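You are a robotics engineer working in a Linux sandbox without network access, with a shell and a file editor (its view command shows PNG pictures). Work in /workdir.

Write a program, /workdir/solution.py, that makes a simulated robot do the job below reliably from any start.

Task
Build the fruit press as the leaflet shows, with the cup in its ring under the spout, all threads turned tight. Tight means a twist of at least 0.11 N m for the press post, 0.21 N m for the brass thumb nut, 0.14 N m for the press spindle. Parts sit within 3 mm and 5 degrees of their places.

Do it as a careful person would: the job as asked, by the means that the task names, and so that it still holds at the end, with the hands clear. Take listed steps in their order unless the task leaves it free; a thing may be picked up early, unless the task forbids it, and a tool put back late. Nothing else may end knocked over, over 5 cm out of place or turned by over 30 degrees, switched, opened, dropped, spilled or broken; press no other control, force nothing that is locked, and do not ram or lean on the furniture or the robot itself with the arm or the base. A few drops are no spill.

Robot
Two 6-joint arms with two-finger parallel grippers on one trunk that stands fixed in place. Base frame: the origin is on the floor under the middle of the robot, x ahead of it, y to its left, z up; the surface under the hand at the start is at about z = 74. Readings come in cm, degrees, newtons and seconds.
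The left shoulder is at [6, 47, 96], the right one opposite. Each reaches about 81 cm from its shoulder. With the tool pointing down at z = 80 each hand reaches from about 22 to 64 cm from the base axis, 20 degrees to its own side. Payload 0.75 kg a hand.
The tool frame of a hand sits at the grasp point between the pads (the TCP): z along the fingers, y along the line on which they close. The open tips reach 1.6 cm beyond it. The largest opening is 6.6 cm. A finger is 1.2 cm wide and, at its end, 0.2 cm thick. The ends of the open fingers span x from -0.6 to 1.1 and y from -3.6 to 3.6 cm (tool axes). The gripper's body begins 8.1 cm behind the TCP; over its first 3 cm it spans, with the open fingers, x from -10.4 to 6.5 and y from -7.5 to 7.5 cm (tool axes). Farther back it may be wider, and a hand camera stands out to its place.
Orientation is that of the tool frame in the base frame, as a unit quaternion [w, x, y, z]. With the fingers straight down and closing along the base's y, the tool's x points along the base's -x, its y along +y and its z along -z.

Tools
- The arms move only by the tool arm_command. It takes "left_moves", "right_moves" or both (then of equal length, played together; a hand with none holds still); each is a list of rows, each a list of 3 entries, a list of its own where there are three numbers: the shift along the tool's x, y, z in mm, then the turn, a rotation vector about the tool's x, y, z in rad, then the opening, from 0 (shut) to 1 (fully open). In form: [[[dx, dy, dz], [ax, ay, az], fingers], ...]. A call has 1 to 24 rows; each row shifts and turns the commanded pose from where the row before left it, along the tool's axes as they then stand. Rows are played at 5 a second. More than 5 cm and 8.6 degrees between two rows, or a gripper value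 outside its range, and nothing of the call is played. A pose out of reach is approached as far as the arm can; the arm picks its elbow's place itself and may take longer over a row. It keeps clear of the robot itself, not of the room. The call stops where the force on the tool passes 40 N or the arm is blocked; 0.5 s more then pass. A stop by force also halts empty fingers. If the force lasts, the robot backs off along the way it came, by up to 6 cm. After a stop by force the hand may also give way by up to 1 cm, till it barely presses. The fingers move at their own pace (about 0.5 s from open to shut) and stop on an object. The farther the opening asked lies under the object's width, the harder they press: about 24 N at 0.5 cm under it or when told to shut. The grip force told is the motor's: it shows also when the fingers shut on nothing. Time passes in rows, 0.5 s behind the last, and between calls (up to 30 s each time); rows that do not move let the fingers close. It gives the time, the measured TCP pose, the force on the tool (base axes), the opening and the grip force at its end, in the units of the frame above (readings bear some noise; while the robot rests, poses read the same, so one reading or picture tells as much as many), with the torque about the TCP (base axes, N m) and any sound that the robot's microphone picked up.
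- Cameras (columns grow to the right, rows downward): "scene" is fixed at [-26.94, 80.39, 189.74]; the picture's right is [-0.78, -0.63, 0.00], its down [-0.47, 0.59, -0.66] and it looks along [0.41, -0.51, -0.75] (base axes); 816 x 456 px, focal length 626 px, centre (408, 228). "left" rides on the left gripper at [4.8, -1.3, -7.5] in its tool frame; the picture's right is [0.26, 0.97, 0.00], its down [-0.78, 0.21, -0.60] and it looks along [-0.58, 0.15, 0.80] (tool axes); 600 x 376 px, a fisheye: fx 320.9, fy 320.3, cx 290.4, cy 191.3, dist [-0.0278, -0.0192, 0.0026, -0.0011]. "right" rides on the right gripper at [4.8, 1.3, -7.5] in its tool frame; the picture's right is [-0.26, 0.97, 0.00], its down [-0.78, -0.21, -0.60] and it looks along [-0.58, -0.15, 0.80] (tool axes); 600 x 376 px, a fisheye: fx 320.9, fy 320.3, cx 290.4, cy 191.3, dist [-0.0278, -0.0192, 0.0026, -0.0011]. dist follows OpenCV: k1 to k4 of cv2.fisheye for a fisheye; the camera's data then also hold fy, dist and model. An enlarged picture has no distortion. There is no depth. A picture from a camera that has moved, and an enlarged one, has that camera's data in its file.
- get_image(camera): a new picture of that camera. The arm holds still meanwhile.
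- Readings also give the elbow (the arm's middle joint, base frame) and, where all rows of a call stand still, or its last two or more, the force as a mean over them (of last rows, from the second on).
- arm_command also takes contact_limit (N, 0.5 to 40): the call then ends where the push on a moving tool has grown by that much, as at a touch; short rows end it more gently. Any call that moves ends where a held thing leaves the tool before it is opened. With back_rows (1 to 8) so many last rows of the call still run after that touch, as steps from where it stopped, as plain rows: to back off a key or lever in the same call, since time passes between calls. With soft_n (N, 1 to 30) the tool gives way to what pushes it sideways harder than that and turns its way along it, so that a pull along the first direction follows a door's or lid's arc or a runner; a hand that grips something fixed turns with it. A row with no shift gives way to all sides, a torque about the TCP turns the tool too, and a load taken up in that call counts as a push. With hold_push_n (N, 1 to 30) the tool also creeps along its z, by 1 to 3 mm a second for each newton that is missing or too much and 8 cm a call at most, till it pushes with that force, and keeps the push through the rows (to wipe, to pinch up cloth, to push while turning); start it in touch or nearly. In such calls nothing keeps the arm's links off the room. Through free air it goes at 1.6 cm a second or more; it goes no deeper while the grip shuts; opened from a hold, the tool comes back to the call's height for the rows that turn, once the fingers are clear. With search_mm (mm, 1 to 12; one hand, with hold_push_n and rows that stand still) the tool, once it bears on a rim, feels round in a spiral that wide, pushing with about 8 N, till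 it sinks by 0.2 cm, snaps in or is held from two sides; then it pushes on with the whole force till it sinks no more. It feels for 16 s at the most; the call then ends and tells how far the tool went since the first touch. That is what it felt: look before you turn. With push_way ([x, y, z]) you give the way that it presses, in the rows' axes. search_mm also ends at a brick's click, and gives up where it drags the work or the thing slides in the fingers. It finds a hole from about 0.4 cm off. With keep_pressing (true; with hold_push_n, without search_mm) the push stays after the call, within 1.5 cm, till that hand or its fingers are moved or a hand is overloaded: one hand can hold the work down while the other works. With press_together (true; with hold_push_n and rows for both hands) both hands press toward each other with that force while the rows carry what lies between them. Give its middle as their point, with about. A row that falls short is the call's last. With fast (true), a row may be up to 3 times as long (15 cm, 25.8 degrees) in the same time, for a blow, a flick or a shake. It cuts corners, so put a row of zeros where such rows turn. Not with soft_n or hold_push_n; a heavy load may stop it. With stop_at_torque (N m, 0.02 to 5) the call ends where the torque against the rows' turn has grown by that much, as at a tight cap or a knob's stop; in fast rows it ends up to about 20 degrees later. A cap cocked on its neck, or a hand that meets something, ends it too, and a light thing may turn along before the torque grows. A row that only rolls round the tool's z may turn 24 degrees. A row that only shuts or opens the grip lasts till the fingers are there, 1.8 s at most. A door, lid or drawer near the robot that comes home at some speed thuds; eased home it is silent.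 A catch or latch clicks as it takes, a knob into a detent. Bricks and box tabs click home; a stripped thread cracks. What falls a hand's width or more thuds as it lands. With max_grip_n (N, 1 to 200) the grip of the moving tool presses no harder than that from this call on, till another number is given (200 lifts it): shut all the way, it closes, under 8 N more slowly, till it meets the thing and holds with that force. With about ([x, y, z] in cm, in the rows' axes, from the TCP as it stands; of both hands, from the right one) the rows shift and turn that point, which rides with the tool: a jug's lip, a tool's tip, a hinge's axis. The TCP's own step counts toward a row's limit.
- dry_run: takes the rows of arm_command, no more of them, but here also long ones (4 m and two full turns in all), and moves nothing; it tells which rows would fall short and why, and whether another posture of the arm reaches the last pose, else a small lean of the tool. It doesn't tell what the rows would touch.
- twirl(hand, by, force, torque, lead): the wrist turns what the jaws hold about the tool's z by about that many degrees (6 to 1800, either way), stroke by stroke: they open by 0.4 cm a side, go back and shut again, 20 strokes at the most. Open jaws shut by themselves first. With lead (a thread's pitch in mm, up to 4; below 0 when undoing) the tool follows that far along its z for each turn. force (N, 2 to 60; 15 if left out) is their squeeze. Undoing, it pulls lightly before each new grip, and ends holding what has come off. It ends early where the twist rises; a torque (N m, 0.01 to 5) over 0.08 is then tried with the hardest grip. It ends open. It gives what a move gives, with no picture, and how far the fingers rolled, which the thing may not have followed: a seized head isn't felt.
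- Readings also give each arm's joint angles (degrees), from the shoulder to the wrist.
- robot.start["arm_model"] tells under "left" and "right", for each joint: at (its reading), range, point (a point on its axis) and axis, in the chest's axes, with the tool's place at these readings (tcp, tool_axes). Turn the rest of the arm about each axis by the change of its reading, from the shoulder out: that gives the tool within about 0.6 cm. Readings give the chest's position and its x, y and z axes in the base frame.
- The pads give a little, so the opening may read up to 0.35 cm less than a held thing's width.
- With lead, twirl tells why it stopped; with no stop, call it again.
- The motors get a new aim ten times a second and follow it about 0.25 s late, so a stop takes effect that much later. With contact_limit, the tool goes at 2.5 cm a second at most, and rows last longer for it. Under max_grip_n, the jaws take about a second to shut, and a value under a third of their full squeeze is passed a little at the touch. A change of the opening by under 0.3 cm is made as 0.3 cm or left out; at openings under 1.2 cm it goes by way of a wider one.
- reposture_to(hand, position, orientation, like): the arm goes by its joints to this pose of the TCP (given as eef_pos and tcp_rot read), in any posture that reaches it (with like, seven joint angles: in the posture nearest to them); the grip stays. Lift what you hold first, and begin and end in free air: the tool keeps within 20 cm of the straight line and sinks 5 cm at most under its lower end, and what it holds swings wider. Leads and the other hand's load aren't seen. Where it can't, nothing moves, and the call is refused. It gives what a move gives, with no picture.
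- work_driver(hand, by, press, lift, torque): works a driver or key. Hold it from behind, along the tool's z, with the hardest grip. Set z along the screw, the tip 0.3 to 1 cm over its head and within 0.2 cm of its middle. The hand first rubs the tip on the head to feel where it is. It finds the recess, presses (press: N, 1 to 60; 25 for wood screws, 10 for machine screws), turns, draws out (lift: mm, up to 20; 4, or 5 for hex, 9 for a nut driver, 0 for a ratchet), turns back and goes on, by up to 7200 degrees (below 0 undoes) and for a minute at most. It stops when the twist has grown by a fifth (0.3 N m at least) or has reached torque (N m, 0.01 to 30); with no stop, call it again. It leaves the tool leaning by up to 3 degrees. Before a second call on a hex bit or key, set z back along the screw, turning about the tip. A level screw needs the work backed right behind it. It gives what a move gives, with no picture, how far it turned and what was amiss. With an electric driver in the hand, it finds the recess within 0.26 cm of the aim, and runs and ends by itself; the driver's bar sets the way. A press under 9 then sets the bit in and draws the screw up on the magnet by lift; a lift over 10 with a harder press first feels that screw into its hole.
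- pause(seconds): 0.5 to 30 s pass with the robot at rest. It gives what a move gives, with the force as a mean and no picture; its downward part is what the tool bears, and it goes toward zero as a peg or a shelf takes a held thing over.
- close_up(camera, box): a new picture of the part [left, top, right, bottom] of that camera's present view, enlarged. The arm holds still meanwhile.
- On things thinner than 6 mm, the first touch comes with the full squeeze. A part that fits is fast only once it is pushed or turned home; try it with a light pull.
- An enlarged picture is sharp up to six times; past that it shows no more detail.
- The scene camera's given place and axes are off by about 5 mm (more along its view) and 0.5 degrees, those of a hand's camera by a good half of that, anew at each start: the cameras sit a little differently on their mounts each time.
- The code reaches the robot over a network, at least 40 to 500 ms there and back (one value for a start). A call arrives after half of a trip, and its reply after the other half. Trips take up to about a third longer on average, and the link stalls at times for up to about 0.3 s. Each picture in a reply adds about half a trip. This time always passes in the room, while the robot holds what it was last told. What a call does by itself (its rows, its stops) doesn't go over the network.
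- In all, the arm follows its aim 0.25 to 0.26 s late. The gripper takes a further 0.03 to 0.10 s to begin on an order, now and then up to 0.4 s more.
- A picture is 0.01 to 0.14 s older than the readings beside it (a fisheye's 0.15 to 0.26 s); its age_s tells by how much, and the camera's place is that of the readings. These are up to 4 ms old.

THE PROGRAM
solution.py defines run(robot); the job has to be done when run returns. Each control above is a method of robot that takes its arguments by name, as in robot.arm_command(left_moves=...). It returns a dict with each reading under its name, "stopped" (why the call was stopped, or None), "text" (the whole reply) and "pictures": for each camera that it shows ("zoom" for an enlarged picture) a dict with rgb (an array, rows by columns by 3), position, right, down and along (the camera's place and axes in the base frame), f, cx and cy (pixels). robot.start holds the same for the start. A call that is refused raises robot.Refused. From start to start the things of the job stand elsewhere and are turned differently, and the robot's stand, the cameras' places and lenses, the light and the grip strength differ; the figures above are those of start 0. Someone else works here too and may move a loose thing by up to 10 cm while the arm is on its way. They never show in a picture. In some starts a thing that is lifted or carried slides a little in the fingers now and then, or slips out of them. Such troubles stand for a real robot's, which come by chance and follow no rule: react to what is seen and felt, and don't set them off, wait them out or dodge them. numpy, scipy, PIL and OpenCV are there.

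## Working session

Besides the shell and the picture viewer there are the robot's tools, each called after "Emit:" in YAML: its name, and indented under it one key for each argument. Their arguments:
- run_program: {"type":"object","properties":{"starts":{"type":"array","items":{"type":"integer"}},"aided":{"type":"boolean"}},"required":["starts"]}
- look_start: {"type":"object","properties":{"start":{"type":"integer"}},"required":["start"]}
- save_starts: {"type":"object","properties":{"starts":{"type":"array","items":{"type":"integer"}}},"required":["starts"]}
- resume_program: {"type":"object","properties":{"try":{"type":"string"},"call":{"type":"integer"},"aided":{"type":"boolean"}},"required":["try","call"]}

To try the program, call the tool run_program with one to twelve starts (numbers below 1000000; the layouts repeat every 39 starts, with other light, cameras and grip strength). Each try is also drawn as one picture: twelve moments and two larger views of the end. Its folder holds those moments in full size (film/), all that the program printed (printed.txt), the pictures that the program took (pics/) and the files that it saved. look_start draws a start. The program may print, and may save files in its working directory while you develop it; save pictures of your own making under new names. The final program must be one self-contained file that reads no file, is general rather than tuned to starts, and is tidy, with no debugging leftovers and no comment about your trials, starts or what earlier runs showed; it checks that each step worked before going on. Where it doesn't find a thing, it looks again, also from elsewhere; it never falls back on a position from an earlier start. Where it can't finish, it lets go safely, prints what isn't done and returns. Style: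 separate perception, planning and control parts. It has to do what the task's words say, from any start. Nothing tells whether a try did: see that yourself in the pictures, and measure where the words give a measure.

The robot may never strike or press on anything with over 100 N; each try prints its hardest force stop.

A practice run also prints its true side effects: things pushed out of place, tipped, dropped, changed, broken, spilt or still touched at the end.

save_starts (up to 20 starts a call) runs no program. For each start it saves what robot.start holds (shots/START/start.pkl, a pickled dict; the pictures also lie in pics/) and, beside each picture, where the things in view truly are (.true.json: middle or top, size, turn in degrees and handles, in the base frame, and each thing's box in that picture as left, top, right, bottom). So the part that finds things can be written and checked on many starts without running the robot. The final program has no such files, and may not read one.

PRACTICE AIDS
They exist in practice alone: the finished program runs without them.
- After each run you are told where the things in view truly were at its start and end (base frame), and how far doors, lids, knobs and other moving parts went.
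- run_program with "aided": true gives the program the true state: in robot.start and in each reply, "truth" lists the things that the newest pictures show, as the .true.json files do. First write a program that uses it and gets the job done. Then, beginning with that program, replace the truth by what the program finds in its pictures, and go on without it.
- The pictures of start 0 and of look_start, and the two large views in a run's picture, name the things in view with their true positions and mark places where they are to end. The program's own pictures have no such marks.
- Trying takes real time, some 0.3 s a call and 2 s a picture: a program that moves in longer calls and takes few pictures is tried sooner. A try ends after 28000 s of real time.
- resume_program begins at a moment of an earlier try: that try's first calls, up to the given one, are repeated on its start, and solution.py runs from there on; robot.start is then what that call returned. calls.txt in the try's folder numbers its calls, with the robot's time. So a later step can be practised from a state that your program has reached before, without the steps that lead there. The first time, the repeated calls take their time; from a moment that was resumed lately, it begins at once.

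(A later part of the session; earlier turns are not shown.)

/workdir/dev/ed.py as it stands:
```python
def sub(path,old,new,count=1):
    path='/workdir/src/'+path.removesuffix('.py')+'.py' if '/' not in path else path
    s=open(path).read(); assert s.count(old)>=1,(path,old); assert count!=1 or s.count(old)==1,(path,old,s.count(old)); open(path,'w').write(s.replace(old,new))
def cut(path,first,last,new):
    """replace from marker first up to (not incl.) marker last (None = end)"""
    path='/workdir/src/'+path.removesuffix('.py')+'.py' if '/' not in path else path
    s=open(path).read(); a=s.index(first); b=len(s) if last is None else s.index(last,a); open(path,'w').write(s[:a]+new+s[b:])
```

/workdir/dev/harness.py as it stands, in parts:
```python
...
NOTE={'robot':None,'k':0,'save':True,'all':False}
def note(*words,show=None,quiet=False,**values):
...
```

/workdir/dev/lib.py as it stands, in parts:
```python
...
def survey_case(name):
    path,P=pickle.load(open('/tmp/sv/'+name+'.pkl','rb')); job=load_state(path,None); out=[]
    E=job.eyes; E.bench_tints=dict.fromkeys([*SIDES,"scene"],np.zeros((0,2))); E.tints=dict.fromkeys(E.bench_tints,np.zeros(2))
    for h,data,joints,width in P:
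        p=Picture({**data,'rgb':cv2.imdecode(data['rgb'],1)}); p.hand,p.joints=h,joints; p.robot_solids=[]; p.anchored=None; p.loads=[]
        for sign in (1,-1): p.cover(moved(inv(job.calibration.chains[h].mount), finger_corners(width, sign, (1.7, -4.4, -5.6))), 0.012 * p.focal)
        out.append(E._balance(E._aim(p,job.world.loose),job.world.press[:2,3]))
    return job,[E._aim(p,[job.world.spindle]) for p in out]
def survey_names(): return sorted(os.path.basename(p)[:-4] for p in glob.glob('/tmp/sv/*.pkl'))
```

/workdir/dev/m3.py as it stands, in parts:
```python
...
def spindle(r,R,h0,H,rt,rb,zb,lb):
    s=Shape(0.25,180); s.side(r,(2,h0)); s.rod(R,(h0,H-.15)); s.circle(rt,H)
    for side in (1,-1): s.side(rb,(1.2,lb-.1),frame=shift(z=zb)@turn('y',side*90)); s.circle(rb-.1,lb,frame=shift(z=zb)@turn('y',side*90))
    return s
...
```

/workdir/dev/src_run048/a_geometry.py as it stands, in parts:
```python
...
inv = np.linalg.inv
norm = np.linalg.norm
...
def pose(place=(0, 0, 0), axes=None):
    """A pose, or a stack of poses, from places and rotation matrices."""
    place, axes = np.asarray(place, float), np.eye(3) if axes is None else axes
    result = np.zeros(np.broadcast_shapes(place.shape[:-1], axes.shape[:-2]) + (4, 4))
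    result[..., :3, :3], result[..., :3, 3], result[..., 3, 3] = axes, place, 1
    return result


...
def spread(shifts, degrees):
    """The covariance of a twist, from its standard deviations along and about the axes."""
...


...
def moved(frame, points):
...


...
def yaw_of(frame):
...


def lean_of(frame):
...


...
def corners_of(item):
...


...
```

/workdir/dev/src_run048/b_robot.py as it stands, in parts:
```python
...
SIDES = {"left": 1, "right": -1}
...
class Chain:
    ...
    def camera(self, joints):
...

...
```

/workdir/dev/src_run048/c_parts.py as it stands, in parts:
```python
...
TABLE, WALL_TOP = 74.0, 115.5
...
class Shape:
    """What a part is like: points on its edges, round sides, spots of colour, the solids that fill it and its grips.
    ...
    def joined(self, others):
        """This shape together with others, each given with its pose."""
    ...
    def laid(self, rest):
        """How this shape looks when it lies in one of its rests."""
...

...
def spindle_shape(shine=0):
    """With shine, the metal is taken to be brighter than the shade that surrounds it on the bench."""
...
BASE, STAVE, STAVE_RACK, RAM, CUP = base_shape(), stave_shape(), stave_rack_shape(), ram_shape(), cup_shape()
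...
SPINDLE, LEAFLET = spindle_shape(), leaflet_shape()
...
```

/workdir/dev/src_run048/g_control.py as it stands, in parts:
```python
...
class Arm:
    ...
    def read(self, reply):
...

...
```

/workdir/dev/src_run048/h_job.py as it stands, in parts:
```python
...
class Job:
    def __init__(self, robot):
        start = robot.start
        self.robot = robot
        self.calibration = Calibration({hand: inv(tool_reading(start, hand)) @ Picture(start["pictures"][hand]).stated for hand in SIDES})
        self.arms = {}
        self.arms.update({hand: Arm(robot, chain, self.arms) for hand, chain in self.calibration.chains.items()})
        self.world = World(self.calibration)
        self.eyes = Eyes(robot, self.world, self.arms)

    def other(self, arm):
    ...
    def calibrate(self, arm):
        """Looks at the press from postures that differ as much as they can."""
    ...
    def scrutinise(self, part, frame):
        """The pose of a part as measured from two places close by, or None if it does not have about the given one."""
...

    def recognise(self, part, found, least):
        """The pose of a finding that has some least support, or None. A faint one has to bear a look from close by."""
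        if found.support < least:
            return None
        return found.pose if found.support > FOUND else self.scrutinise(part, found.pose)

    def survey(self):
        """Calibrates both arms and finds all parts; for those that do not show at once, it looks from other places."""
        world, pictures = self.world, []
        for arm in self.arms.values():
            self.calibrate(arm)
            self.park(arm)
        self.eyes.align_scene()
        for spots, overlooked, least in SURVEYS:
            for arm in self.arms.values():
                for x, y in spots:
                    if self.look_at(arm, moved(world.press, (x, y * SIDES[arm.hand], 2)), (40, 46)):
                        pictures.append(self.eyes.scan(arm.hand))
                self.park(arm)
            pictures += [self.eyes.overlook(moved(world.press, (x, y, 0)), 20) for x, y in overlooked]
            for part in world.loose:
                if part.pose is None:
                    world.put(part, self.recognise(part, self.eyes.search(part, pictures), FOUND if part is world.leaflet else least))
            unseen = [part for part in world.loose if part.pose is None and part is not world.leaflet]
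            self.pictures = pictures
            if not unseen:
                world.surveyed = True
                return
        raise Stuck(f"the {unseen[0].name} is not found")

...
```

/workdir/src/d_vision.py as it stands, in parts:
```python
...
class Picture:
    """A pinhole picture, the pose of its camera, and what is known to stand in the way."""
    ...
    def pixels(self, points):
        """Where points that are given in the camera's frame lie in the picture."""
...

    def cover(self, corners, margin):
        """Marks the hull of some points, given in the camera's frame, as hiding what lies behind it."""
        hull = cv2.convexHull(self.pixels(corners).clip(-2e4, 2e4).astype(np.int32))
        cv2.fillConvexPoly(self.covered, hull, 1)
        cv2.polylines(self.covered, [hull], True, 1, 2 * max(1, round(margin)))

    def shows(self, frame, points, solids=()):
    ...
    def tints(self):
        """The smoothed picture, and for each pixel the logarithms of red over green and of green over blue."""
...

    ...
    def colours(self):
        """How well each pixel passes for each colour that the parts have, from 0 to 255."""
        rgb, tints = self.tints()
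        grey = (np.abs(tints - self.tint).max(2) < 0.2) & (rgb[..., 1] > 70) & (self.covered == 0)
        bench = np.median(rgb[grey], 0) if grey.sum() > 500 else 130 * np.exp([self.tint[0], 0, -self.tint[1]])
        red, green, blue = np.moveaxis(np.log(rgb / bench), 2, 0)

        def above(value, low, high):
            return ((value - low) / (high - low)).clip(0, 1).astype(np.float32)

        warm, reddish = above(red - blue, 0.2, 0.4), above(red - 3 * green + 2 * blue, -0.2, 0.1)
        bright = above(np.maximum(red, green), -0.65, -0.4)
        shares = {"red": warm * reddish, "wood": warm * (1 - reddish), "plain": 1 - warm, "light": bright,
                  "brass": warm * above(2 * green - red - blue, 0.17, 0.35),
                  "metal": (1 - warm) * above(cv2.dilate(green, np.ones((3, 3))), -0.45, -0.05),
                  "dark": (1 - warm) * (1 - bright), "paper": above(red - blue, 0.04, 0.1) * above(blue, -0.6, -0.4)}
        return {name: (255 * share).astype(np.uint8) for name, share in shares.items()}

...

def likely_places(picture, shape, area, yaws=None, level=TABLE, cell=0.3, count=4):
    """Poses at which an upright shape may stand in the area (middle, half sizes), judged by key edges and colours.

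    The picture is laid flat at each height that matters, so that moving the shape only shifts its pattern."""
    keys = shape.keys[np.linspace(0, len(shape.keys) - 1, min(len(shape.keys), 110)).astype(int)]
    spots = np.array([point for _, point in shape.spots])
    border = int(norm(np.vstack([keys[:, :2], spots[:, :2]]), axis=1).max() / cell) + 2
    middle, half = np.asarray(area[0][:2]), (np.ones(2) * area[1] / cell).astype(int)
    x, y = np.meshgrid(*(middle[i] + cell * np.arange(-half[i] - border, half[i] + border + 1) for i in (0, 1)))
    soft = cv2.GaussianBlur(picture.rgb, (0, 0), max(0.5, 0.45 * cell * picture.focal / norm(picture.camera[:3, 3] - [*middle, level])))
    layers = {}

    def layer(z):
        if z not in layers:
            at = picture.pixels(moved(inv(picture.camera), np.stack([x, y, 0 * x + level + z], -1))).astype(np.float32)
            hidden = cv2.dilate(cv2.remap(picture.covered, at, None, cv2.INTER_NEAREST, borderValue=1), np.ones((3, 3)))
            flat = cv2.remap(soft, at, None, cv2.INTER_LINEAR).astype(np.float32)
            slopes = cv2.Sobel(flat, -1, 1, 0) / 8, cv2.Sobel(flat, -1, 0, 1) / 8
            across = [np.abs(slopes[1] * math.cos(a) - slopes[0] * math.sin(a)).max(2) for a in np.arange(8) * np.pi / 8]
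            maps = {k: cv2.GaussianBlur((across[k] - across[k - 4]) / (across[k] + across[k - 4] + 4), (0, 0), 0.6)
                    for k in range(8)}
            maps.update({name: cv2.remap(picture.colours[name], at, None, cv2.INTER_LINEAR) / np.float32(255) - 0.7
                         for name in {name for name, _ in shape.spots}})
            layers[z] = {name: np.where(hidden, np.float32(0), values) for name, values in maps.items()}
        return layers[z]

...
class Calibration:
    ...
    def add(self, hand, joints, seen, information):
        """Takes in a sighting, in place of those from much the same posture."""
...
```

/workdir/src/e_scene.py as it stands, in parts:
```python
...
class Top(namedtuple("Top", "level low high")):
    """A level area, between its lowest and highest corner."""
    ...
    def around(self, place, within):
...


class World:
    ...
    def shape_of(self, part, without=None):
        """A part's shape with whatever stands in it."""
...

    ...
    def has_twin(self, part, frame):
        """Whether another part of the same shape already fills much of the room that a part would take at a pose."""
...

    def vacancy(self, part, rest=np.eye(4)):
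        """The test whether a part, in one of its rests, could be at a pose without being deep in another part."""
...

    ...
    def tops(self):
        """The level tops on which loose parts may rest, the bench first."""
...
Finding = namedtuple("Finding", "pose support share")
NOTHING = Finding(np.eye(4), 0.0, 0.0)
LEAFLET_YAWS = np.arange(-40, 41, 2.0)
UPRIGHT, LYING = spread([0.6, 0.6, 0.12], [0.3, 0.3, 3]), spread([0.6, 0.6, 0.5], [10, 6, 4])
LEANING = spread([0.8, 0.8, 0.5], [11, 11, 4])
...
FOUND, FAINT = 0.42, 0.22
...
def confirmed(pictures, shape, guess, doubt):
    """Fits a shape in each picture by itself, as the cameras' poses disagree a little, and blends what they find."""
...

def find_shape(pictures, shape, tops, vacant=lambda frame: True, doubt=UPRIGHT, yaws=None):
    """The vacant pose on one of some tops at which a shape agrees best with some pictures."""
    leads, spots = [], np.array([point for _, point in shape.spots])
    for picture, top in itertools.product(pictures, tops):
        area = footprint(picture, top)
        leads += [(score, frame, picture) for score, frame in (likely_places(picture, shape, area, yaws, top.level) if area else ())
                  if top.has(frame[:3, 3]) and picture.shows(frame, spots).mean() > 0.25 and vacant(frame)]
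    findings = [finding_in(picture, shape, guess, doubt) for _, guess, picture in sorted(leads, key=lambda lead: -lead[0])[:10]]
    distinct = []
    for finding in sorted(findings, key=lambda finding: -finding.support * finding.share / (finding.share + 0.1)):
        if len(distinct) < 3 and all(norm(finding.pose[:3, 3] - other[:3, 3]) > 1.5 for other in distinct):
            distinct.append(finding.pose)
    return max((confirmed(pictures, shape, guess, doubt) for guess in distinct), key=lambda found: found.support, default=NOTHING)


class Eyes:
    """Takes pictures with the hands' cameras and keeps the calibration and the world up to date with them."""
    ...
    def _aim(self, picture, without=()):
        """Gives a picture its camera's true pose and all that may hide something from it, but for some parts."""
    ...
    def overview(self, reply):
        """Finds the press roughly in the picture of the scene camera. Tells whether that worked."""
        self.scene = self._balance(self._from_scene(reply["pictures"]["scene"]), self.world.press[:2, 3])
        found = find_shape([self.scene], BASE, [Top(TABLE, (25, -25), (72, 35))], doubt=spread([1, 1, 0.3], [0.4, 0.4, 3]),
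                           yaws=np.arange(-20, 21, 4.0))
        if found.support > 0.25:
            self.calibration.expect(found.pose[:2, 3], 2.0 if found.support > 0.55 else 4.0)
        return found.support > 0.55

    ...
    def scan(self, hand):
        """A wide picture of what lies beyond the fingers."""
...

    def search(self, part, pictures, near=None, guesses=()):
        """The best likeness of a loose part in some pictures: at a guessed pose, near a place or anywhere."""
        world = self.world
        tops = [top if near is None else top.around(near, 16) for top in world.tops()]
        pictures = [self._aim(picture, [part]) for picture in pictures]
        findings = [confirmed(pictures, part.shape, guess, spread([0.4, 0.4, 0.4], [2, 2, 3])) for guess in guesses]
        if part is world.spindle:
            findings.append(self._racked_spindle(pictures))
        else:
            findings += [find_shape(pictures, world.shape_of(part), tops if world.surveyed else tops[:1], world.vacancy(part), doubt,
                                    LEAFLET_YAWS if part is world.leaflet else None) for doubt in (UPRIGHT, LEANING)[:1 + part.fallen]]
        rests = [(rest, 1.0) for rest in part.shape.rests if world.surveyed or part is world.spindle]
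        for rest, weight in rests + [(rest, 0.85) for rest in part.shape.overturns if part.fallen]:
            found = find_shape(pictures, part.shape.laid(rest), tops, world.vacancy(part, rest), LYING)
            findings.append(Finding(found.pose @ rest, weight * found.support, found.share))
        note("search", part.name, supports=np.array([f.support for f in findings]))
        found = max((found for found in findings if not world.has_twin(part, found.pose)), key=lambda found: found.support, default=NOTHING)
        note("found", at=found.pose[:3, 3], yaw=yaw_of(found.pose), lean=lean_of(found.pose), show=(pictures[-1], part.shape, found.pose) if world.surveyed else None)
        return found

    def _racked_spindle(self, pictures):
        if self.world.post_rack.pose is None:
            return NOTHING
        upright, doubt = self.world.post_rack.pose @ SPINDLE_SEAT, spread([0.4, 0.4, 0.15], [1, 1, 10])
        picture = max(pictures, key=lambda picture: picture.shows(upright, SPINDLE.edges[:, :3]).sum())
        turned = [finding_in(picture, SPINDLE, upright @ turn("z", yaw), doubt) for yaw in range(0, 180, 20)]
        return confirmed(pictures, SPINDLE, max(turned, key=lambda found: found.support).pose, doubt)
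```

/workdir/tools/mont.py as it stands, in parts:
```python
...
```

View /tmp/m.png

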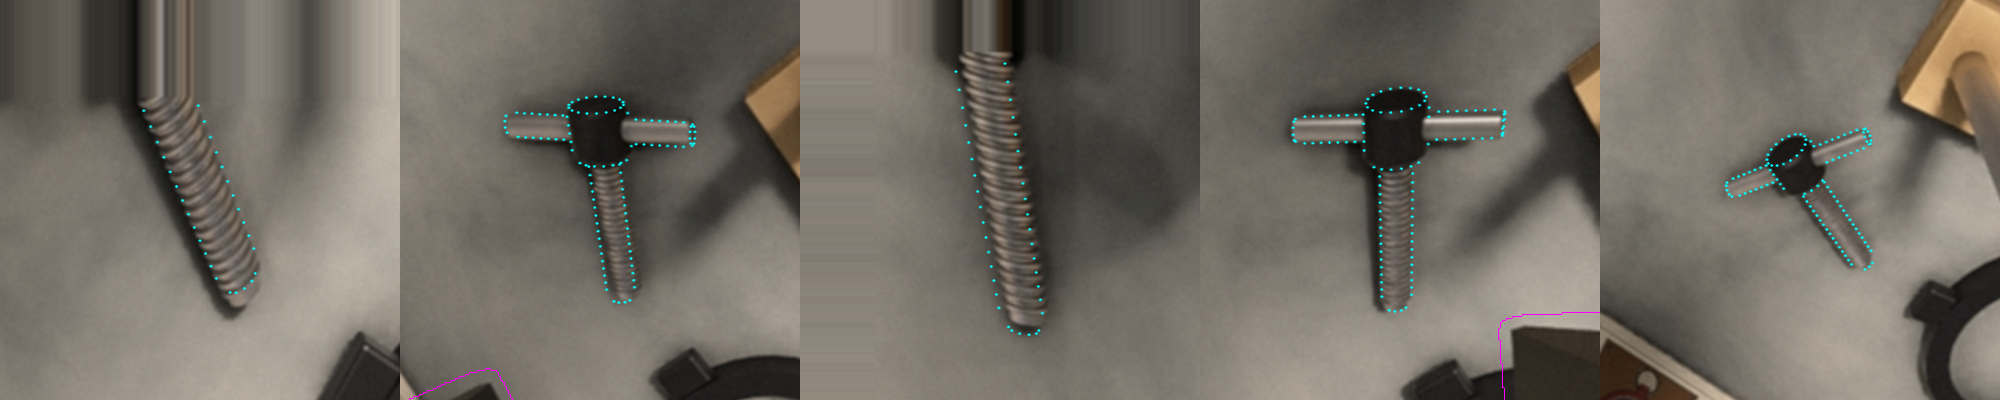

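```bash
cd /workdir; export OMP_NUM_THREADS=1 OPENBLAS_NUM_THREADS=1; cat > dev/t146.py <<'E'
exec(open('/workdir/dev/lib.py').read())
NOTE['save']=False
rest=SPINDLE.rests[0]
_col=Picture.colours.func
def col(self):
    c=_col(self); rgb,tints=self.tints()
    grey = (np.abs(tints - self.tint).max(2) < 0.2) & (rgb[..., 1] > 70) & (self.covered == 0)
    bench = np.median(rgb[grey], 0) if grey.sum() > 500 else 130 * np.exp([self.tint[0], 0, -self.tint[1]])
    green=np.log(rgb[...,1]/bench[1]); ab=lambda v,l,h:((v-l)/(h-l)).clip(0,1).astype(np.float32)
    c['metal2']=(c['plain']*ab(cv2.dilate(green,np.ones((3,3))),-0.9,-0.5)).astype(np.uint8)
    c['black']=(255*ab(-green,0.5,0.9)*np.maximum(c['plain']/255,ab(-green,1.0,1.4))).astype(np.uint8)
    return c
Picture.colours=functools.cached_property(col); Picture.colours.__set_name__(Picture,'colours')
def variant(shine,hub,metal,dark,extra=False):
    s=spindle_shape(1); s.rounds=[(f,r,z,sg*(hub if r>1 else shine)) for f,r,z,sg in s.rounds]
    s.spots=[({'metal':metal,'dark':dark}[n],p) for n,p in s.spots]
    if extra: s.spots+=[(metal,np.array([x,0,z])) for x,z in ((2.6,10.2),(-2.6,10.2),(0,10.9),(2.6,5.6),(-2.6,5.6))]
    v=Shape(s.spacing).joined([(s,rest)]); v.edges[:,7]=0; return v
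V={'A':variant(1,1,'metal','dark'),'B':variant(0,1,'metal2','black'),'C':variant(0,1,'metal2','black',True)}
V={k:v for k,v in V.items() if k in sys.argv[1]}
TRUE={'048_start279':(39.06,-51.34),'048_start297':(59.3,-32.3)}
seen=set(); names=[]
for name in survey_names()[::-1]:
    s=int(name.split('start')[1])
    if s not in seen: seen.add(s); names.append(name)
k,n=int(sys.argv[2]),int(sys.argv[3])
_lp=likely_places; cache={}
def likely_places(picture,shape,area,yaws=None,level=TABLE,cell=0.3,count=4):
    key=(id(picture),id(shape),level)
    if key not in cache: cache[key]=_lp(picture,shape,area,yaws,level,cell,count)
    return cache[key]
for name in names[:n][k::2]:
    job,P=survey_case(name); W=job.world; P=P[:10]; cache.clear(); W.surveyed=False
    sp=W.spindle.pose
    t=TRUE.get(name) if sp is None else (sp@inv(rest))[:2,3] if lean_of(sp)>45 else None
    W.spindle.pose=None; vac=W.vacancy(W.spindle,rest); out=[]
    for key,v in V.items():
        t0=time.time()
        f=find_shape(P,v,W.tops(),vac,LYING); d=-1 if t is None else norm(f.pose[:2,3]-t)
        g=find_shape(P,v,W.tops(),lambda fr:vac(fr) and norm(fr[:2,3]-t)>7,LYING) if 0<=d<7 else f
        out.append('%s %.2f %4.1f %.2f'%(key,f.support,d,g.support))
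    print(name,' | '.join(out),'%.0fs'%(time.time()-t0),flush=True)
E
(timeout 500 python dev/t146.py ABC 0 36 > /tmp/a0.txt 2>&1 & timeout 500 python dev/t146.py ABC 1 36 > /tmp/a1.txt 2>&1; wait); cat /tmp/a0.txt /tmp/a1.txt | sort
```

```text
045_start200 A 0.53  0.0 0.25 | B 0.54  0.9 0.34 | C 0.54  0.9 0.34 6s
045_start204 A 0.48  0.0 0.26 | B 0.58  0.5 0.34 | C 0.58  0.5 0.35 5s
045_start206 A 0.54  0.0 0.25 | B 0.55  0.1 0.38 | C 0.55  0.1 0.37 6s
045_start209 A 0.50  0.1 0.22 | B 0.58  0.1 0.42 | C 0.55  0.1 0.37 6s
045_start211 A 0.19 -1.0 0.19 | B 0.40 -1.0 0.40 | C 0.38 -1.0 0.38 4s
045_start221 A 0.24 -1.0 0.24 | B 0.33 -1.0 0.33 | C 0.34 -1.0 0.34 4s
045_start223 A 0.53  0.1 0.25 | B 0.60  0.3 0.32 | C 0.60  0.3 0.33 4s
045_start225 A 0.55  0.1 0.25 | B 0.56  0.1 0.32 | C 0.56  0.1 0.41 5s
045_start226 A 0.50  0.0 0.33 | B 0.66  0.6 0.39 | C 0.58  0.2 0.42 5s
045_start229 A 0.61  0.0 0.26 | B 0.63  0.2 0.45 | C 0.64  0.1 0.46 5s
045_start230 A 0.60  0.0 0.30 | B 0.53  0.1 0.29 | C 0.43  0.1 0.33 5s
045_start233 A 0.50  0.0 0.25 | B 0.58  0.7 0.30 | C 0.48  0.6 0.33 6s
046_start243 A 0.52  0.0 0.29 | B 0.52  0.3 0.32 | C 0.53  0.3 0.28 6s
046_start245 A 0.44  0.0 0.16 | B 0.42  0.1 0.29 | C 0.44  0.3 0.30 6s
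046_start247 A 0.46  0.0 0.26 | B 0.42  0.8 0.34 | C 0.42  0.8 0.38 6s
046_start248 A 0.48  0.1 0.20 | B 0.56  0.3 0.40 | C 0.53  0.4 0.33 6s
046_start249 A 0.58  0.0 0.17 | B 0.67  0.5 0.26 | C 0.67  0.5 0.31 4s
046_start252 A 0.53  0.0 0.28 | B 0.56  0.3 0.29 | C 0.56  0.3 0.32 5s
046_start261 A 0.49  0.1 0.23 | B 0.57  0.1 0.18 | C 0.57  0.1 0.17 4s
046_start263 A 0.56  0.0 0.23 | B 0.64  0.0 0.35 | C 0.64  0.0 0.35 5s
046_start264 A 0.54  0.2 0.23 | B 0.57  0.0 0.34 | C 0.57  0.0 0.33 5s
046_start266 A 0.52  0.0 0.19 | B 0.58  0.1 0.30 | C 0.58  0.1 0.30 4s
046_start267 A 0.55  0.1 0.26 | B 0.58  0.6 0.37 | C 0.58  0.6 0.40 5s
046_start271 A 0.62  0.0 0.26 | B 0.55  0.7 0.29 | C 0.55  0.7 0.24 4s
048_start273 A 0.54  0.0 0.24 | B 0.62  0.1 0.37 | C 0.62  0.1 0.38 4s
048_start274 A 0.59  0.1 0.22 | B 0.53  0.5 0.34 | C 0.51  0.2 0.33 5s
048_start276 A 0.48  0.1 0.21 | B 0.53  0.7 0.17 | C 0.53  0.7 0.26 4s
048_start279 A 0.50  0.3 0.26 | B 0.58  0.1 0.31 | C 0.60  0.6 0.31 4s
048_start281 A 0.48  0.0 0.18 | B 0.57  0.0 0.27 | C 0.57  0.0 0.30 5s
048_start284 A 0.55  0.0 0.20 | B 0.38  0.3 0.32 | C 0.38  0.3 0.34 6s
048_start290 A 0.55  0.0 0.32 | B 0.74  0.8 0.31 | C 0.74  0.8 0.34 5s
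048_start292 A 0.58  0.1 0.26 | B 0.55  0.5 0.32 | C 0.55  0.4 0.37 5s
048_start295 A 0.19 -1.0 0.19 | B 0.28 -1.0 0.28 | C 0.29 -1.0 0.29 5s
048_start297 A 0.22 15.5 0.22 | B 0.59  0.4 0.33 | C 0.59  0.4 0.31 5s
048_start298 A 0.48  0.0 0.24 | B 0.54  0.3 0.34 | C 0.48  0.5 0.41 5s
048_start309 A 0.49  0.0 0.17 | B 0.56  0.6 0.32 | C 0.56  0.6 0.32 4s
```

```bash
cd /workdir; export OMP_NUM_THREADS=1 OPENBLAS_NUM_THREADS=1; python - <<'E'
s=open('/workdir/dev/t146.py').read()
s=s.replace("'C':variant(0,1,'metal2','black',True)}","'C':variant(0,1,'metal2','black',True),'D':variant(1,1,'metal2','black'),'E':variant(1,1,'metal2','black',True)}")
s=s.replace("        out.append('%s %.2f %4.1f %.2f'%(key,f.support,d,g.support))","""        L=[(sc,norm(fr[:2,3]-t)<1.5) for kk,ls in cache.items() if kk[1]==id(v) and kk[2]==TABLE for sc,fr in ls if vac(fr)] if t is not None else []
        out.append('%s %.2f %4.1f %.2f lead %.2f/%.2f'%(key,f.support,d,g.support,max([a for a,b in L if b],default=0),max([a for a,b in L if not b],default=0)))""")
open('/workdir/dev/t146.py','w').write(s)
E
(timeout 500 python dev/t146.py ADE 0 36 > /tmp/a0.txt 2>&1 & timeout 500 python dev/t146.py ADE 1 36 > /tmp/a1.txt 2>&1; wait); cat /tmp/a0.txt /tmp/a1.txt | sort | cut -c10-
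```

```text
200 A 0.53  0.0 0.25 lead 0.62/0.45 | D 0.52  0.1 0.23 lead 0.63/0.53 | E 0.52  0.1 0.26 lead 0.54/0.45 5s
204 A 0.48  0.0 0.26 lead 0.66/0.41 | D 0.48  0.0 0.24 lead 0.61/0.54 | E 0.44  0.1 0.23 lead 0.57/0.47 6s
206 A 0.54  0.0 0.25 lead 0.70/0.47 | D 0.51  0.1 0.25 lead 0.69/0.57 | E 0.51  0.1 0.25 lead 0.69/0.51 6s
209 A 0.50  0.1 0.22 lead 0.72/0.47 | D 0.52  0.1 0.28 lead 0.74/0.54 | E 0.53  0.1 0.20 lead 0.70/0.48 7s
211 A 0.19 -1.0 0.19 lead 0.00/0.00 | D 0.25 -1.0 0.25 lead 0.00/0.00 | E 0.23 -1.0 0.23 lead 0.00/0.00 5s
221 A 0.24 -1.0 0.24 lead 0.00/0.00 | D 0.26 -1.0 0.26 lead 0.00/0.00 | E 0.26 -1.0 0.26 lead 0.00/0.00 5s
223 A 0.53  0.1 0.25 lead 0.72/0.47 | D 0.52  0.1 0.31 lead 0.73/0.53 | E 0.52  0.1 0.31 lead 0.73/0.49 5s
225 A 0.55  0.1 0.25 lead 0.61/0.49 | D 0.53  0.1 0.23 lead 0.63/0.53 | E 0.54  0.0 0.29 lead 0.64/0.52 6s
226 A 0.50  0.0 0.33 lead 0.77/0.51 | D 0.50  0.0 0.26 lead 0.74/0.53 | E 0.51  0.1 0.33 lead 0.74/0.54 5s
229 A 0.61  0.0 0.26 lead 0.75/0.44 | D 0.62  0.1 0.35 lead 0.68/0.53 | E 0.62  0.1 0.35 lead 0.70/0.48 5s
230 A 0.60  0.0 0.30 lead 0.52/0.48 | D 0.52  0.1 0.24 lead 0.54/0.53 | E 0.52  0.0 0.23 lead 0.45/0.49 5s
233 A 0.50  0.0 0.25 lead 0.68/0.45 | D 0.52  0.5 0.22 lead 0.74/0.53 | E 0.52  0.5 0.21 lead 0.72/0.49 5s
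243 A 0.52  0.0 0.29 lead 0.67/0.44 | D 0.45  0.0 0.24 lead 0.61/0.53 | E 0.45  0.0 0.17 lead 0.56/0.46 6s
245 A 0.44  0.0 0.16 lead 0.69/0.46 | D 0.39  0.0 0.21 lead 0.68/0.54 | E 0.40  0.0 0.18 lead 0.69/0.51 6s
247 A 0.46  0.0 0.26 lead 0.72/0.59 | D 0.46  0.0 0.27 lead 0.64/0.59 | E 0.46  0.0 0.19 lead 0.55/0.50 6s
248 A 0.48  0.1 0.20 lead 0.68/0.46 | D 0.48  0.1 0.27 lead 0.72/0.53 | E 0.48  0.1 0.27 lead 0.63/0.46 6s
249 A 0.58  0.0 0.17 lead 0.69/0.45 | D 0.58  0.0 0.18 lead 0.69/0.54 | E 0.58  0.0 0.23 lead 0.69/0.48 5s
252 A 0.53  0.0 0.28 lead 0.75/0.51 | D 0.53  0.0 0.23 lead 0.75/0.55 | E 0.53  0.0 0.19 lead 0.75/0.51 6s
261 A 0.49  0.1 0.23 lead 0.63/0.45 | D 0.49  0.1 0.16 lead 0.67/0.53 | E 0.49  0.1 0.17 lead 0.67/0.50 4s
263 A 0.56  0.0 0.23 lead 0.55/0.45 | D 0.52  0.0 0.29 lead 0.58/0.53 | E 0.52  0.0 0.23 lead 0.48/0.48 5s
264 A 0.54  0.2 0.23 lead 0.66/0.49 | D 0.54  0.1 0.21 lead 0.64/0.49 | E 0.54  0.1 0.24 lead 0.65/0.49 7s
266 A 0.52  0.0 0.19 lead 0.61/0.47 | D 0.52  0.1 0.31 lead 0.68/0.52 | E 0.52  0.1 0.22 lead 0.68/0.49 5s
267 A 0.55  0.1 0.26 lead 0.67/0.47 | D 0.54  0.0 0.28 lead 0.65/0.48 | E 0.54  0.0 0.27 lead 0.54/0.45 6s
271 A 0.62  0.0 0.26 lead 0.70/0.48 | D 0.62  0.0 0.24 lead 0.73/0.48 | E 0.62  0.0 0.20 lead 0.73/0.47 6s
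273 A 0.54  0.0 0.24 lead 0.63/0.47 | D 0.54  0.1 0.25 lead 0.65/0.54 | E 0.54  0.1 0.23 lead 0.65/0.50 5s
274 A 0.59  0.1 0.22 lead 0.74/0.48 | D 0.59  0.1 0.24 lead 0.74/0.54 | E 0.59  0.1 0.24 lead 0.68/0.53 5s
276 A 0.48  0.1 0.21 lead 0.64/0.43 | D 0.48  0.1 0.24 lead 0.66/0.55 | E 0.48  0.1 0.24 lead 0.66/0.49 4s
279 A 0.50  0.3 0.26 lead 0.74/0.47 | D 0.42  0.3 0.19 lead 0.74/0.52 | E 0.40  0.3 0.22 lead 0.74/0.48 5s
281 A 0.48  0.0 0.18 lead 0.62/0.45 | D 0.49  0.0 0.17 lead 0.66/0.51 | E 0.49  0.0 0.21 lead 0.66/0.47 5s
284 A 0.55  0.0 0.20 lead 0.72/0.48 | D 0.54  0.0 0.24 lead 0.67/0.47 | E 0.54  0.0 0.21 lead 0.68/0.46 5s
290 A 0.55  0.0 0.32 lead 0.67/0.48 | D 0.51  0.8 0.24 lead 0.71/0.55 | E 0.51  0.8 0.32 lead 0.71/0.50 5s
292 A 0.58  0.1 0.26 lead 0.73/0.48 | D 0.58  0.1 0.25 lead 0.70/0.53 | E 0.57  0.1 0.24 lead 0.71/0.47 6s
295 A 0.19 -1.0 0.19 lead 0.00/0.00 | D 0.22 -1.0 0.22 lead 0.00/0.00 | E 0.19 -1.0 0.19 lead 0.00/0.00 5s
297 A 0.22 15.5 0.22 lead 0.00/0.50 | D 0.53  0.3 0.21 lead 0.57/0.54 | E 0.53  0.3 0.19 lead 0.55/0.50 6s
298 A 0.48  0.0 0.24 lead 0.69/0.44 | D 0.47  0.4 0.27 lead 0.67/0.47 | E 0.47  0.4 0.27 lead 0.57/0.45 5s
309 A 0.49  0.0 0.17 lead 0.77/0.48 | D 0.49  0.0 0.21 lead 0.73/0.56 | E 0.49  0.0 0.17 lead 0.74/0.50 4s
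```

```bash
cd /workdir; sed -n '/^def block/,$p' src/a_geometry.py; grep -n "def room_solids" -A10 src/*.py
```

```text
def block(x, y, z, frame=np.eye(4)):
    """A solid block over three ranges."""
    ranges = np.sort(np.array([x, y, z], float))
    return frame @ pose(ranges.mean(1)), np.ptp(ranges, axis=1) / 2, -1.0


def tube(radius, z, bore=0.0, frame=np.eye(4)):
    return frame @ shift(z=np.mean(z)), np.array([radius, radius, np.ptp(z) / 2]), bore


def corners_of(item):
    middle, half, bore = item
    around = np.sqrt(2 if bore < 0 else 1.17) * np.exp(1j * np.pi / 4 * np.arange(1, 9, 2 if bore < 0 else 1))
    return moved(middle, [half * [at.real, at.imag, z] for at in around for z in (-1, 1)])


def placed(frame, items):
    return [(frame @ middle, half, bore) for middle, half, bore in items]


src/c_parts.py:382:def room_solids(press):
src/c_parts.py-383-    """The bench, the robot's own platform and the low walls that stand to the left of the press and behind it."""
src/c_parts.py-384-    x, y = press[:2, 3]
src/c_parts.py-385-    return [block((x - 21.6, 200), both(200), (0, TABLE - 0.15)), PLATFORM,
src/c_parts.py-386-            block((-100, 200), (y + 65.5, y + 78), (0, WALL_TOP)), block((x + 53, x + 66), both(200), (0, WALL_TOP))]
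src/c_parts.py-387-
src/c_parts.py-388-
src/c_parts.py-389-BASE, STAVE, STAVE_RACK, RAM, CUP = base_shape(), stave_shape(), stave_rack_shape(), ram_shape(), cup_shape()
src/c_parts.py-390-HOOP, YOKE, POST_RACK, POST, NUT = hoop_shape(), yoke_shape(), post_rack_shape(), post_shape(), nut_shape()
src/c_parts.py-391-SPINDLE, LEAFLET = spindle_shape(), leaflet_shape()
src/c_parts.py-392-SPINDLE_SEAT = shift(z=0.5)
```

```bash
cd /workdir; grep -n "^class Solids" -A52 src/a_geometry.py; grep -n "^def balls_in" -A22 src/*.py
```

```text
121:class Solids:
122-    """A set of blocks and tubes. An item is (pose of the middle, half sizes, bore); a block's bore is below zero."""
123-
124-    def __init__(self, items):
125-        self.inward = inv(np.array([item[0] for item in items]).reshape(-1, 4, 4))
126-        self.half = np.array([item[1] for item in items], float).reshape(-1, 1, 3)
127-        self.bore = np.array([item[2] for item in items], float).reshape(-1, 1)
128-
129-    def _distances(self, points, chosen):
130-        local, half, bore = moved(self.inward[chosen], points), self.half[chosen], self.bore[chosen]
131-        over = np.abs(local) - half
132-        radius = np.hypot(local[..., 0], local[..., 1])
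133-        wall = np.maximum(radius - half[..., 0], np.where(bore > 0, bore - radius, -np.inf))
134-        x, y, z = np.where(bore < 0, over[..., 0], wall), np.where(bore < 0, over[..., 1], wall.clip(None, 0)), over[..., 2]
135-        outside = np.sqrt(x.clip(0) ** 2 + y.clip(0) ** 2 + z.clip(0) ** 2)
136-        return outside + np.maximum(np.maximum(x, z), np.where(bore < 0, y, x)).clip(None, 0)
137-
138-    def clearance(self, centres, radii, enough):
139-        """For each set of balls, their least distance to the solids, up to the distance that is enough."""
140-        result = np.full(len(centres), float(enough))
141-        middles = centres.mean(1)
142-        extent = (norm(centres - middles[:, None], axis=2) + radii).max(1)
143-        near = self._distances(middles, slice(None)) < extent + enough
144-        for k in np.flatnonzero(near.any(1)):
145-            sets = np.flatnonzero(near[k])
146-            distances = self._distances(centres[sets].reshape(-1, 3), [k]).reshape(len(sets), -1)
147-            result[sets] = np.minimum(result[sets], (distances - radii).min(1))
148-        return result
149-
150-    def hide(self, eye, points, skin=0.03):
151-        """Which points cannot be seen from the eye."""
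152-        start = moved(self.inward, [eye])
153-        ray = moved(self.inward, points) - start + 1e-9
154-        half = self.half - skin
155-        ends = (-half - start) / ray, (half - start) / ray
156-        enter, leave = np.minimum(*ends).max(2).clip(0), np.maximum(*ends).min(2).clip(None, 1)
157-        square = (ray[..., :2] ** 2).sum(2)
158-        nearest = -(ray[..., :2] * start[..., :2]).sum(2) / square
159-        miss = ((start[..., :2] + nearest[..., None] * ray[..., :2]) ** 2).sum(2)
160-        outer = np.where(self.bore < 0, np.inf, np.sqrt((half[..., 0] ** 2 - miss).clip(0) / square))
161-        inner = np.where(self.bore > 0, np.sqrt(((self.bore + skin) ** 2 - miss).clip(0) / square), 0)
162-        enter, leave = np.maximum(enter, nearest - outer), np.minimum(leave, nearest + outer)
163-        return ((enter < np.minimum(leave, nearest - inner)) | (np.maximum(enter, nearest + inner) < leave)).any(0)
164-
165-
166-def block(x, y, z, frame=np.eye(4)):
167-    """A solid block over three ranges."""
168-    ranges = np.sort(np.array([x, y, z], float))
169-    return frame @ pose(ranges.mean(1)), np.ptp(ranges, axis=1) / 2, -1.0
170-
171-
172-def tube(radius, z, bore=0.0, frame=np.eye(4)):
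173-    return frame @ shift(z=np.mean(z)), np.array([radius, radius, np.ptp(z) / 2]), bore
src/c_parts.py:22:def balls_in(solids):
src/c_parts.py-23-    """Balls that roughly fill some solids."""
src/c_parts.py-24-    balls = []
src/c_parts.py-25-    for middle, half, bore in solids:
src/c_parts.py-26-        if bore > 0 or (bore == 0 and half[0] > 1.5 * half[2]):
src/c_parts.py-27-            radius = max(0.45, min(half[2], (half[0] - bore) / 2))
src/c_parts.py-28-            rim = half[0] - min(radius, (half[0] - bore) / 2)
src/c_parts.py-29-            spots = [(*at, z) for at in polygon(rim, 14) * np.cos(np.pi / 14) for z in {*both(max(0, half[2] - radius))}]
src/c_parts.py-30-        else:
src/c_parts.py-31-            radius = half.min()
src/c_parts.py-32-            spots = itertools.product(*(np.linspace(*both(h - radius), math.ceil(min(12, h / radius - 0.1))) for h in half))
src/c_parts.py-33-        balls += [(*moved(middle, spot), radius) for spot in spots]
src/c_parts.py-34-    return np.array(balls).reshape(-1, 4)
src/c_parts.py-35-
src/c_parts.py-36-
src/c_parts.py-37-def leaning(height, raised):
src/c_parts.py-38-    """The ways in which fingers that come a little from one side tip a part as they shut on it at some height."""
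src/c_parts.py-39-    return [shift(z=raised) @ turn("x", lean) @ shift(z=-height) for lean in (*both(7), *both(11))]
src/c_parts.py-40-
src/c_parts.py-41-
src/c_parts.py-42-Grip = namedtuple("Grip", "tool width cost")
src/c_parts.py-43-ALL_TILTS, TOP_TILTS, UNDER_TILTS = np.arange(-130, 131, 10), np.r_[-60:0:10, 0:66:5], np.arange(70, 291, 10)
src/c_parts.py-44-
```

```bash
cd /workdir; export OMP_NUM_THREADS=1 OPENBLAS_NUM_THREADS=1; cat > /tmp/ed2.py <<'E'
exec(open('/workdir/dev/ed.py').read())
sub('a_geometry','''def placed(frame, items):''','''def pieces_of(item):
    """The corners of some convex pieces that make up a solid."""
    middle, half, bore = item
    if bore <= 0:
        return [corners_of(item)]
    outer, inner = corners_of(item).reshape(8, 2, 3), corners_of((middle, half * [bore / half[0], bore / half[0], 1], 0)).reshape(8, 2, 3)
    return [np.vstack([*outer[[k - 1, k]], *inner[[k - 1, k]]]) for k in range(8)]


def placed(frame, items):''')
sub('d_vision','''    def cover(self, corners, margin):
        """Marks the hull of some points, given in the camera's frame, as hiding what lies behind it."""
        hull = cv2.convexHull(self.pixels(corners).clip(-2e4, 2e4).astype(np.int32))
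        cv2.fillConvexPoly(self.covered, hull, 1)
        cv2.polylines(self.covered, [hull], True, 1, 2 * max(1, round(margin)))
''','''    def _mark(self, mask, corners, margin):
        hull = cv2.convexHull(self.pixels(corners).clip(-2e4, 2e4).astype(np.int32))
        cv2.fillConvexPoly(mask, hull, 1)
        cv2.polylines(mask, [hull], True, 1, 2 * max(1, round(margin)))

    def cover(self, corners, margin):
        """Marks the hull of some points, given in the camera's frame, as hiding what lies behind it."""
        self._mark(self.covered, corners, margin)

    def explained(self, level):
        """The pixels that are covered, or that show known things which stand higher than a level."""
        mask = self.covered.copy()
        for corners in (corners for solid in self.hiders for corners in pieces_of(solid)):
            local = moved(inv(self.camera), corners)
            if corners[:, 2].max() > level + 0.3 and local[:, 2].min() > 1:
                self._mark(mask, local, 1)
        return mask
''')
sub('d_vision','''    layers = {}

''','''    layers, explained = {}, picture.explained(level)

''')
sub('d_vision','cv2.remap(picture.covered, at, None','cv2.remap(explained, at, None')
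E
python /tmp/ed2.py; sed -i "s/'E':variant(1,1,'metal2','black',True)}/'E':variant(1,1,'metal2','black',True),'F':variant(1,1,'metal2','dark')}/" dev/t146.py
(timeout 500 python dev/t146.py AF 0 36 > /tmp/a0.txt 2>&1 & timeout 500 python dev/t146.py AF 1 36 > /tmp/a1.txt 2>&1; wait); cat /tmp/a0.txt /tmp/a1.txt | sort | cut -c10-
```

```text
200 A 0.55  0.1 0.25 lead 0.38/0.45 | F 0.55  0.3 0.22 lead 0.43/0.45 5s
204 A 0.49  0.5 0.33 lead 0.46/0.35 | F 0.48  0.0 0.20 lead 0.50/0.43 5s
206 A 0.54  0.0 0.25 lead 0.70/0.47 | F 0.54  0.0 0.29 lead 0.70/0.50 6s
209 A 0.52  0.1 0.28 lead 0.72/0.41 | F 0.52  0.1 0.31 lead 0.75/0.46 7s
211 A 0.22 -1.0 0.22 lead 0.00/0.00 | F 0.24 -1.0 0.24 lead 0.00/0.00 4s
221 A 0.23 -1.0 0.23 lead 0.00/0.00 | F 0.28 -1.0 0.28 lead 0.00/0.00 4s
223 A 0.53  0.1 0.25 lead 0.72/0.47 | F 0.54  0.1 0.23 lead 0.73/0.51 5s
225 A 0.55  0.1 0.27 lead 0.61/0.49 | F 0.55  0.0 0.46 lead 0.66/0.52 5s
226 A 0.50  0.0 0.33 lead 0.77/0.51 | F 0.51  0.1 0.34 lead 0.77/0.56 6s
229 A 0.61  0.0 0.24 lead 0.75/0.44 | F 0.61  0.0 0.32 lead 0.75/0.49 5s
230 A 0.60  0.0 0.29 lead 0.41/0.42 | F 0.59  0.1 0.29 lead 0.51/0.53 5s
233 A 0.50  0.0 0.21 lead 0.68/0.45 | F 0.52  0.5 0.22 lead 0.74/0.52 6s
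243 A 0.52  0.0 0.29 lead 0.45/0.38 | F 0.48  0.5 0.31 lead 0.49/0.42 5s
245 A 0.44  0.0 0.28 lead 0.69/0.46 | F 0.45  0.1 0.29 lead 0.71/0.47 6s
247 A 0.46  0.0 0.13 lead 0.49/0.47 | F 0.46  0.0 0.30 lead 0.54/0.49 6s
248 A 0.48  0.0 0.18 lead 0.68/0.42 | F 0.48  0.0 0.30 lead 0.71/0.46 7s
249 A 0.58  0.0 0.34 lead 0.69/0.41 | F 0.58  0.0 0.16 lead 0.69/0.48 5s
252 A 0.51  0.2 0.39 lead 0.75/0.51 | F 0.53  0.0 0.26 lead 0.75/0.52 6s
261 A 0.49  0.1 0.22 lead 0.55/0.45 | F 0.53  0.1 0.20 lead 0.56/0.53 5s
263 A 0.56  0.0 0.19 lead 0.55/0.43 | F 0.56  0.0 0.26 lead 0.63/0.50 6s
264 A 0.54  0.2 0.09 lead 0.67/0.49 | F 0.54  0.1 0.29 lead 0.67/0.52 6s
266 A 0.52  0.0 0.18 lead 0.61/0.47 | F 0.52  0.0 0.28 lead 0.69/0.49 6s
267 A 0.59  0.0 0.30 lead 0.53/0.45 | F 0.59  0.0 0.28 lead 0.53/0.46 6s
271 A 0.62  0.0 0.23 lead 0.70/0.46 | F 0.62  0.0 0.26 lead 0.73/0.48 6s
273 A 0.54  0.1 0.26 lead 0.63/0.45 | F 0.54  0.2 0.29 lead 0.63/0.47 5s
274 A 0.59  0.1 0.13 lead 0.61/0.47 | F 0.59  0.1 0.22 lead 0.61/0.49 5s
276 A 0.48  0.1 0.31 lead 0.64/0.41 | F 0.48  0.1 0.14 lead 0.66/0.48 5s
279 A 0.50  0.3 0.22 lead 0.74/0.47 | F 0.50  0.3 0.22 lead 0.75/0.49 5s
281 A 0.48  0.0 0.18 lead 0.62/0.45 | F 0.49  0.0 0.23 lead 0.66/0.45 5s
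284 A 0.55  0.0 0.15 lead 0.72/0.48 | F 0.55  0.0 0.27 lead 0.72/0.48 6s
290 A 0.55  0.0 0.32 lead 0.67/0.43 | F 0.51  0.8 0.30 lead 0.71/0.50 5s
292 A 0.58  0.1 0.26 lead 0.73/0.48 | F 0.58  0.1 0.30 lead 0.74/0.48 5s
295 A 0.26 -1.0 0.26 lead 0.00/0.00 | F 0.26 -1.0 0.26 lead 0.00/0.00 6s
297 A 0.27 37.5 0.27 lead 0.00/0.45 | F 0.53  0.3 0.25 lead 0.57/0.53 6s
298 A 0.50  0.3 0.25 lead 0.58/0.45 | F 0.49  0.1 0.29 lead 0.58/0.49 6s
309 A 0.49  0.0 0.11 lead 0.77/0.48 | F 0.49  0.5 0.31 lead 0.77/0.49 5s
```

```bash
cd /workdir; export OMP_NUM_THREADS=1 OPENBLAS_NUM_THREADS=1; cp dev/src_run048/*.py src/; python /tmp/ed1.py; cat > /tmp/ed3.py <<'E'
exec(open('/workdir/dev/ed.py').read())
sub('d_vision','np.ones((3, 3))), -0.45, -0.05),','np.ones((3, 3))), -0.8, -0.4),')
sub('d_vision','cell=0.3, count=4):','cell=0.3, count=6):')
sub('e_scene','''def find_shape(pictures, shape, tops, vacant=lambda frame: True, doubt=UPRIGHT, yaws=None):
    """The vacant pose on one of some tops at which a shape agrees best with some pictures."""''','''def likenesses(pictures, shape, tops, vacant=lambda frame: True, doubt=UPRIGHT, yaws=None):
    """The vacant poses on some tops at which a shape agrees best with some pictures."""''')
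sub('e_scene','key=lambda lead: -lead[0])[:10]]','key=lambda lead: -lead[0])[:16]]')
sub('e_scene','''    return max((confirmed(pictures, shape, guess, doubt) for guess in distinct), key=lambda found: found.support, default=NOTHING)
''','''    return [confirmed(pictures, shape, guess, doubt) for guess in distinct]


def best_of(findings):
    return max(findings, key=lambda found: found.support, default=NOTHING)
''')
sub('e_scene','''        found = find_shape([self.scene], BASE, [Top(TABLE, (25, -25), (72, 35))], doubt=spread([1, 1, 0.3], [0.4, 0.4, 3]),
                           yaws=np.arange(-20, 21, 4.0))
''','''        found = best_of(likenesses([self.scene], BASE, [Top(TABLE, (25, -25), (72, 35))], doubt=spread([1, 1, 0.3], [0.4, 0.4, 3]),
                                   yaws=np.arange(-20, 21, 4.0)))
''')
cut('e_scene','    def search(self, part, pictures','    def _racked_spindle','''    def search(self, part, pictures, near=None, guesses=()):
        """The likenesses of a loose part in some pictures, the best first: at guessed poses, near a place or anywhere."""
        world = self.world
        tops = [top if near is None else top.around(near, 16) for top in world.tops()]
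        pictures = [self._aim(picture, [part]) for picture in pictures]
        findings = [confirmed(pictures, part.shape, guess, spread([0.4, 0.4, 0.4], [2, 2, 3])) for guess in guesses]
        if part is world.spindle:
            findings.append(self._racked_spindle(pictures))
        else:
            for doubt in (UPRIGHT, LEANING)[:1 + part.fallen]:
                findings += likenesses(pictures, world.shape_of(part), tops if world.surveyed else tops[:1], world.vacancy(part), doubt,
                                       LEAFLET_YAWS if part is world.leaflet else None)
        rests = [(rest, 1.0) for rest in part.shape.rests if world.surveyed or part is world.spindle]
        for rest, weight in rests + [(rest, 0.85) for rest in part.shape.overturns if part.fallen]:
            findings += [Finding(found.pose @ rest, weight * found.support, found.share)
                         for found in likenesses(pictures, part.shape.laid(rest), tops, world.vacancy(part, rest), LYING)]
        note("search", part.name, supports=np.array([f.support for f in findings]))
        note("found", at=best_of(findings).pose[:3, 3], yaw=yaw_of(best_of(findings).pose), lean=lean_of(best_of(findings).pose), show=(pictures[-1], part.shape, best_of(findings).pose) if world.surveyed else None)
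        return sorted((found for found in findings if not world.has_twin(part, found.pose)), key=lambda found: -found.support)

''')
sub('e_scene','max(turned, key=lambda found: found.support).pose','best_of(turned).pose')
cut('h_job','    def recognise(self','    def survey(self','''    def recognise(self, part, findings, least):
        """The pose of the best finding that has some least support, or None. A faint one has to bear a look from close by."""
        poses = (found.pose if found.support > FOUND else self.scrutinise(part, found.pose)
                 for found in findings[:3] if found.support >= least)
        return next((frame for frame in poses if frame is not None), None)

''')
sub('h_job','''        world, pictures = self.world, []
        for arm in self.arms.values():
            self.calibrate(arm)''','''        world, pictures, tried = self.world, [], list(self.outlooks)
        for arm in self.arms.values():
            self.calibrate(arm)''')
sub('h_job','''(x, y * SIDES[arm.hand], 2)), (40, 46)):
                        pictures.append(self.eyes.scan(arm.hand))
''','''(x, y * SIDES[arm.hand], 2)), (30, 34, 40) if tried else (40, 46), tried):
                        pictures.append(self.eyes.scan(arm.hand))
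                        self.outlooks.append(pictures[-1].camera[:3, 3])
''')
sub('h_job','''        self.eyes = Eyes(robot, self.world, self.arms)
''','''        self.eyes, self.outlooks = Eyes(robot, self.world, self.arms), []
''')
sub('h_job','''            self.pictures = pictures
''','')
E
python /tmp/ed3.py; grep -n "find_shape\|\.search(\|recognise(" src/*.py; sed -n '/def persist/,$p' src/h_job.py; cat dev/final.py
```

```text
src/h_job.py:134:    def recognise(self, part, findings, least):
src/h_job.py:157:                    world.put(part, self.recognise(part, self.eyes.search(part, pictures), FOUND if part is world.leaflet else least))
src/h_job.py:181:            seen = self.recognise(part, self.eyes.search(part, pictures, about, guesses), least) if pictures else None
    def persist(self, work, *details, attempts=6):
        """Does some work, and after each trouble gets the hands free and takes it up again."""
        for attempt in range(attempts):
            try:
                if attempt:
                    self.free_hands()
                return work(*details)
            except (Stuck, self.robot.Refused) as trouble:
                if isinstance(trouble, Slipped):
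                    self.world.lose(trouble.part, trouble.frame)
                if attempt == attempts - 1:
                    raise Stuck(trouble) from trouble
                print(f"Again: {trouble}.")
                note("trouble", trouble)

    def stand_clear(self):
        """Sets down whatever a hand still holds and takes both hands away from the press."""
        for arm in self.arms.values():
            if arm.load:
                self.set_down(arm)
        for arm in self.arms.values():
            self.park(arm)


def run(robot):
    job, steps = Job(robot), list(STEPS)
    try:
        job.persist(job.wake, attempts=2)
        job.persist(job.survey, attempts=3)
        job.persist(job.fetch_early, job.world.spindle, SPINDLE_TARGET)
        job.persist(job.fetch_early, job.world.cup, CUP_TARGET)
        while steps:
            job.persist(job.install, *steps[0])
            steps.pop(0)
    except Stuck as trouble:
        print(f"Not done, since {trouble}: {', '.join(target.name for _, target in steps)}.")
    try:
        job.persist(job.stand_clear, attempts=3)
    except Stuck as trouble:
        print(f"The hands are not clear of the work, since {trouble}.")
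"""solution.py = src without the development notes"""
import glob,subprocess,ast
lines=''.join(open(f).read() for f in sorted(glob.glob('/workdir/src/*.py'))).split('\n')
ind=lambda l:len(l)-len(l.lstrip()); out=[]
for i,l in enumerate(lines):
    if l.lstrip().startswith(('note(','self.pictures = pictures')):
        nxt=next(x for x in lines[i+1:] if x.strip())
        if out[-1].rstrip().endswith(':') and ind(out[-1])<ind(l) and ind(nxt)<ind(l): out.pop()
    else: out.append(l)
s='\n'.join(out).rstrip('\n')+'\n'; ast.parse(s); open('/workdir/solution.py','w').write(s)
subprocess.run(['python','/workdir/dev/lint.py','/workdir/solution.py','all'])
print(len(s.split('\n')),'lines; longest',max(map(len,out)),'; over 130:',sum(len(l)>130 for l in out))
```

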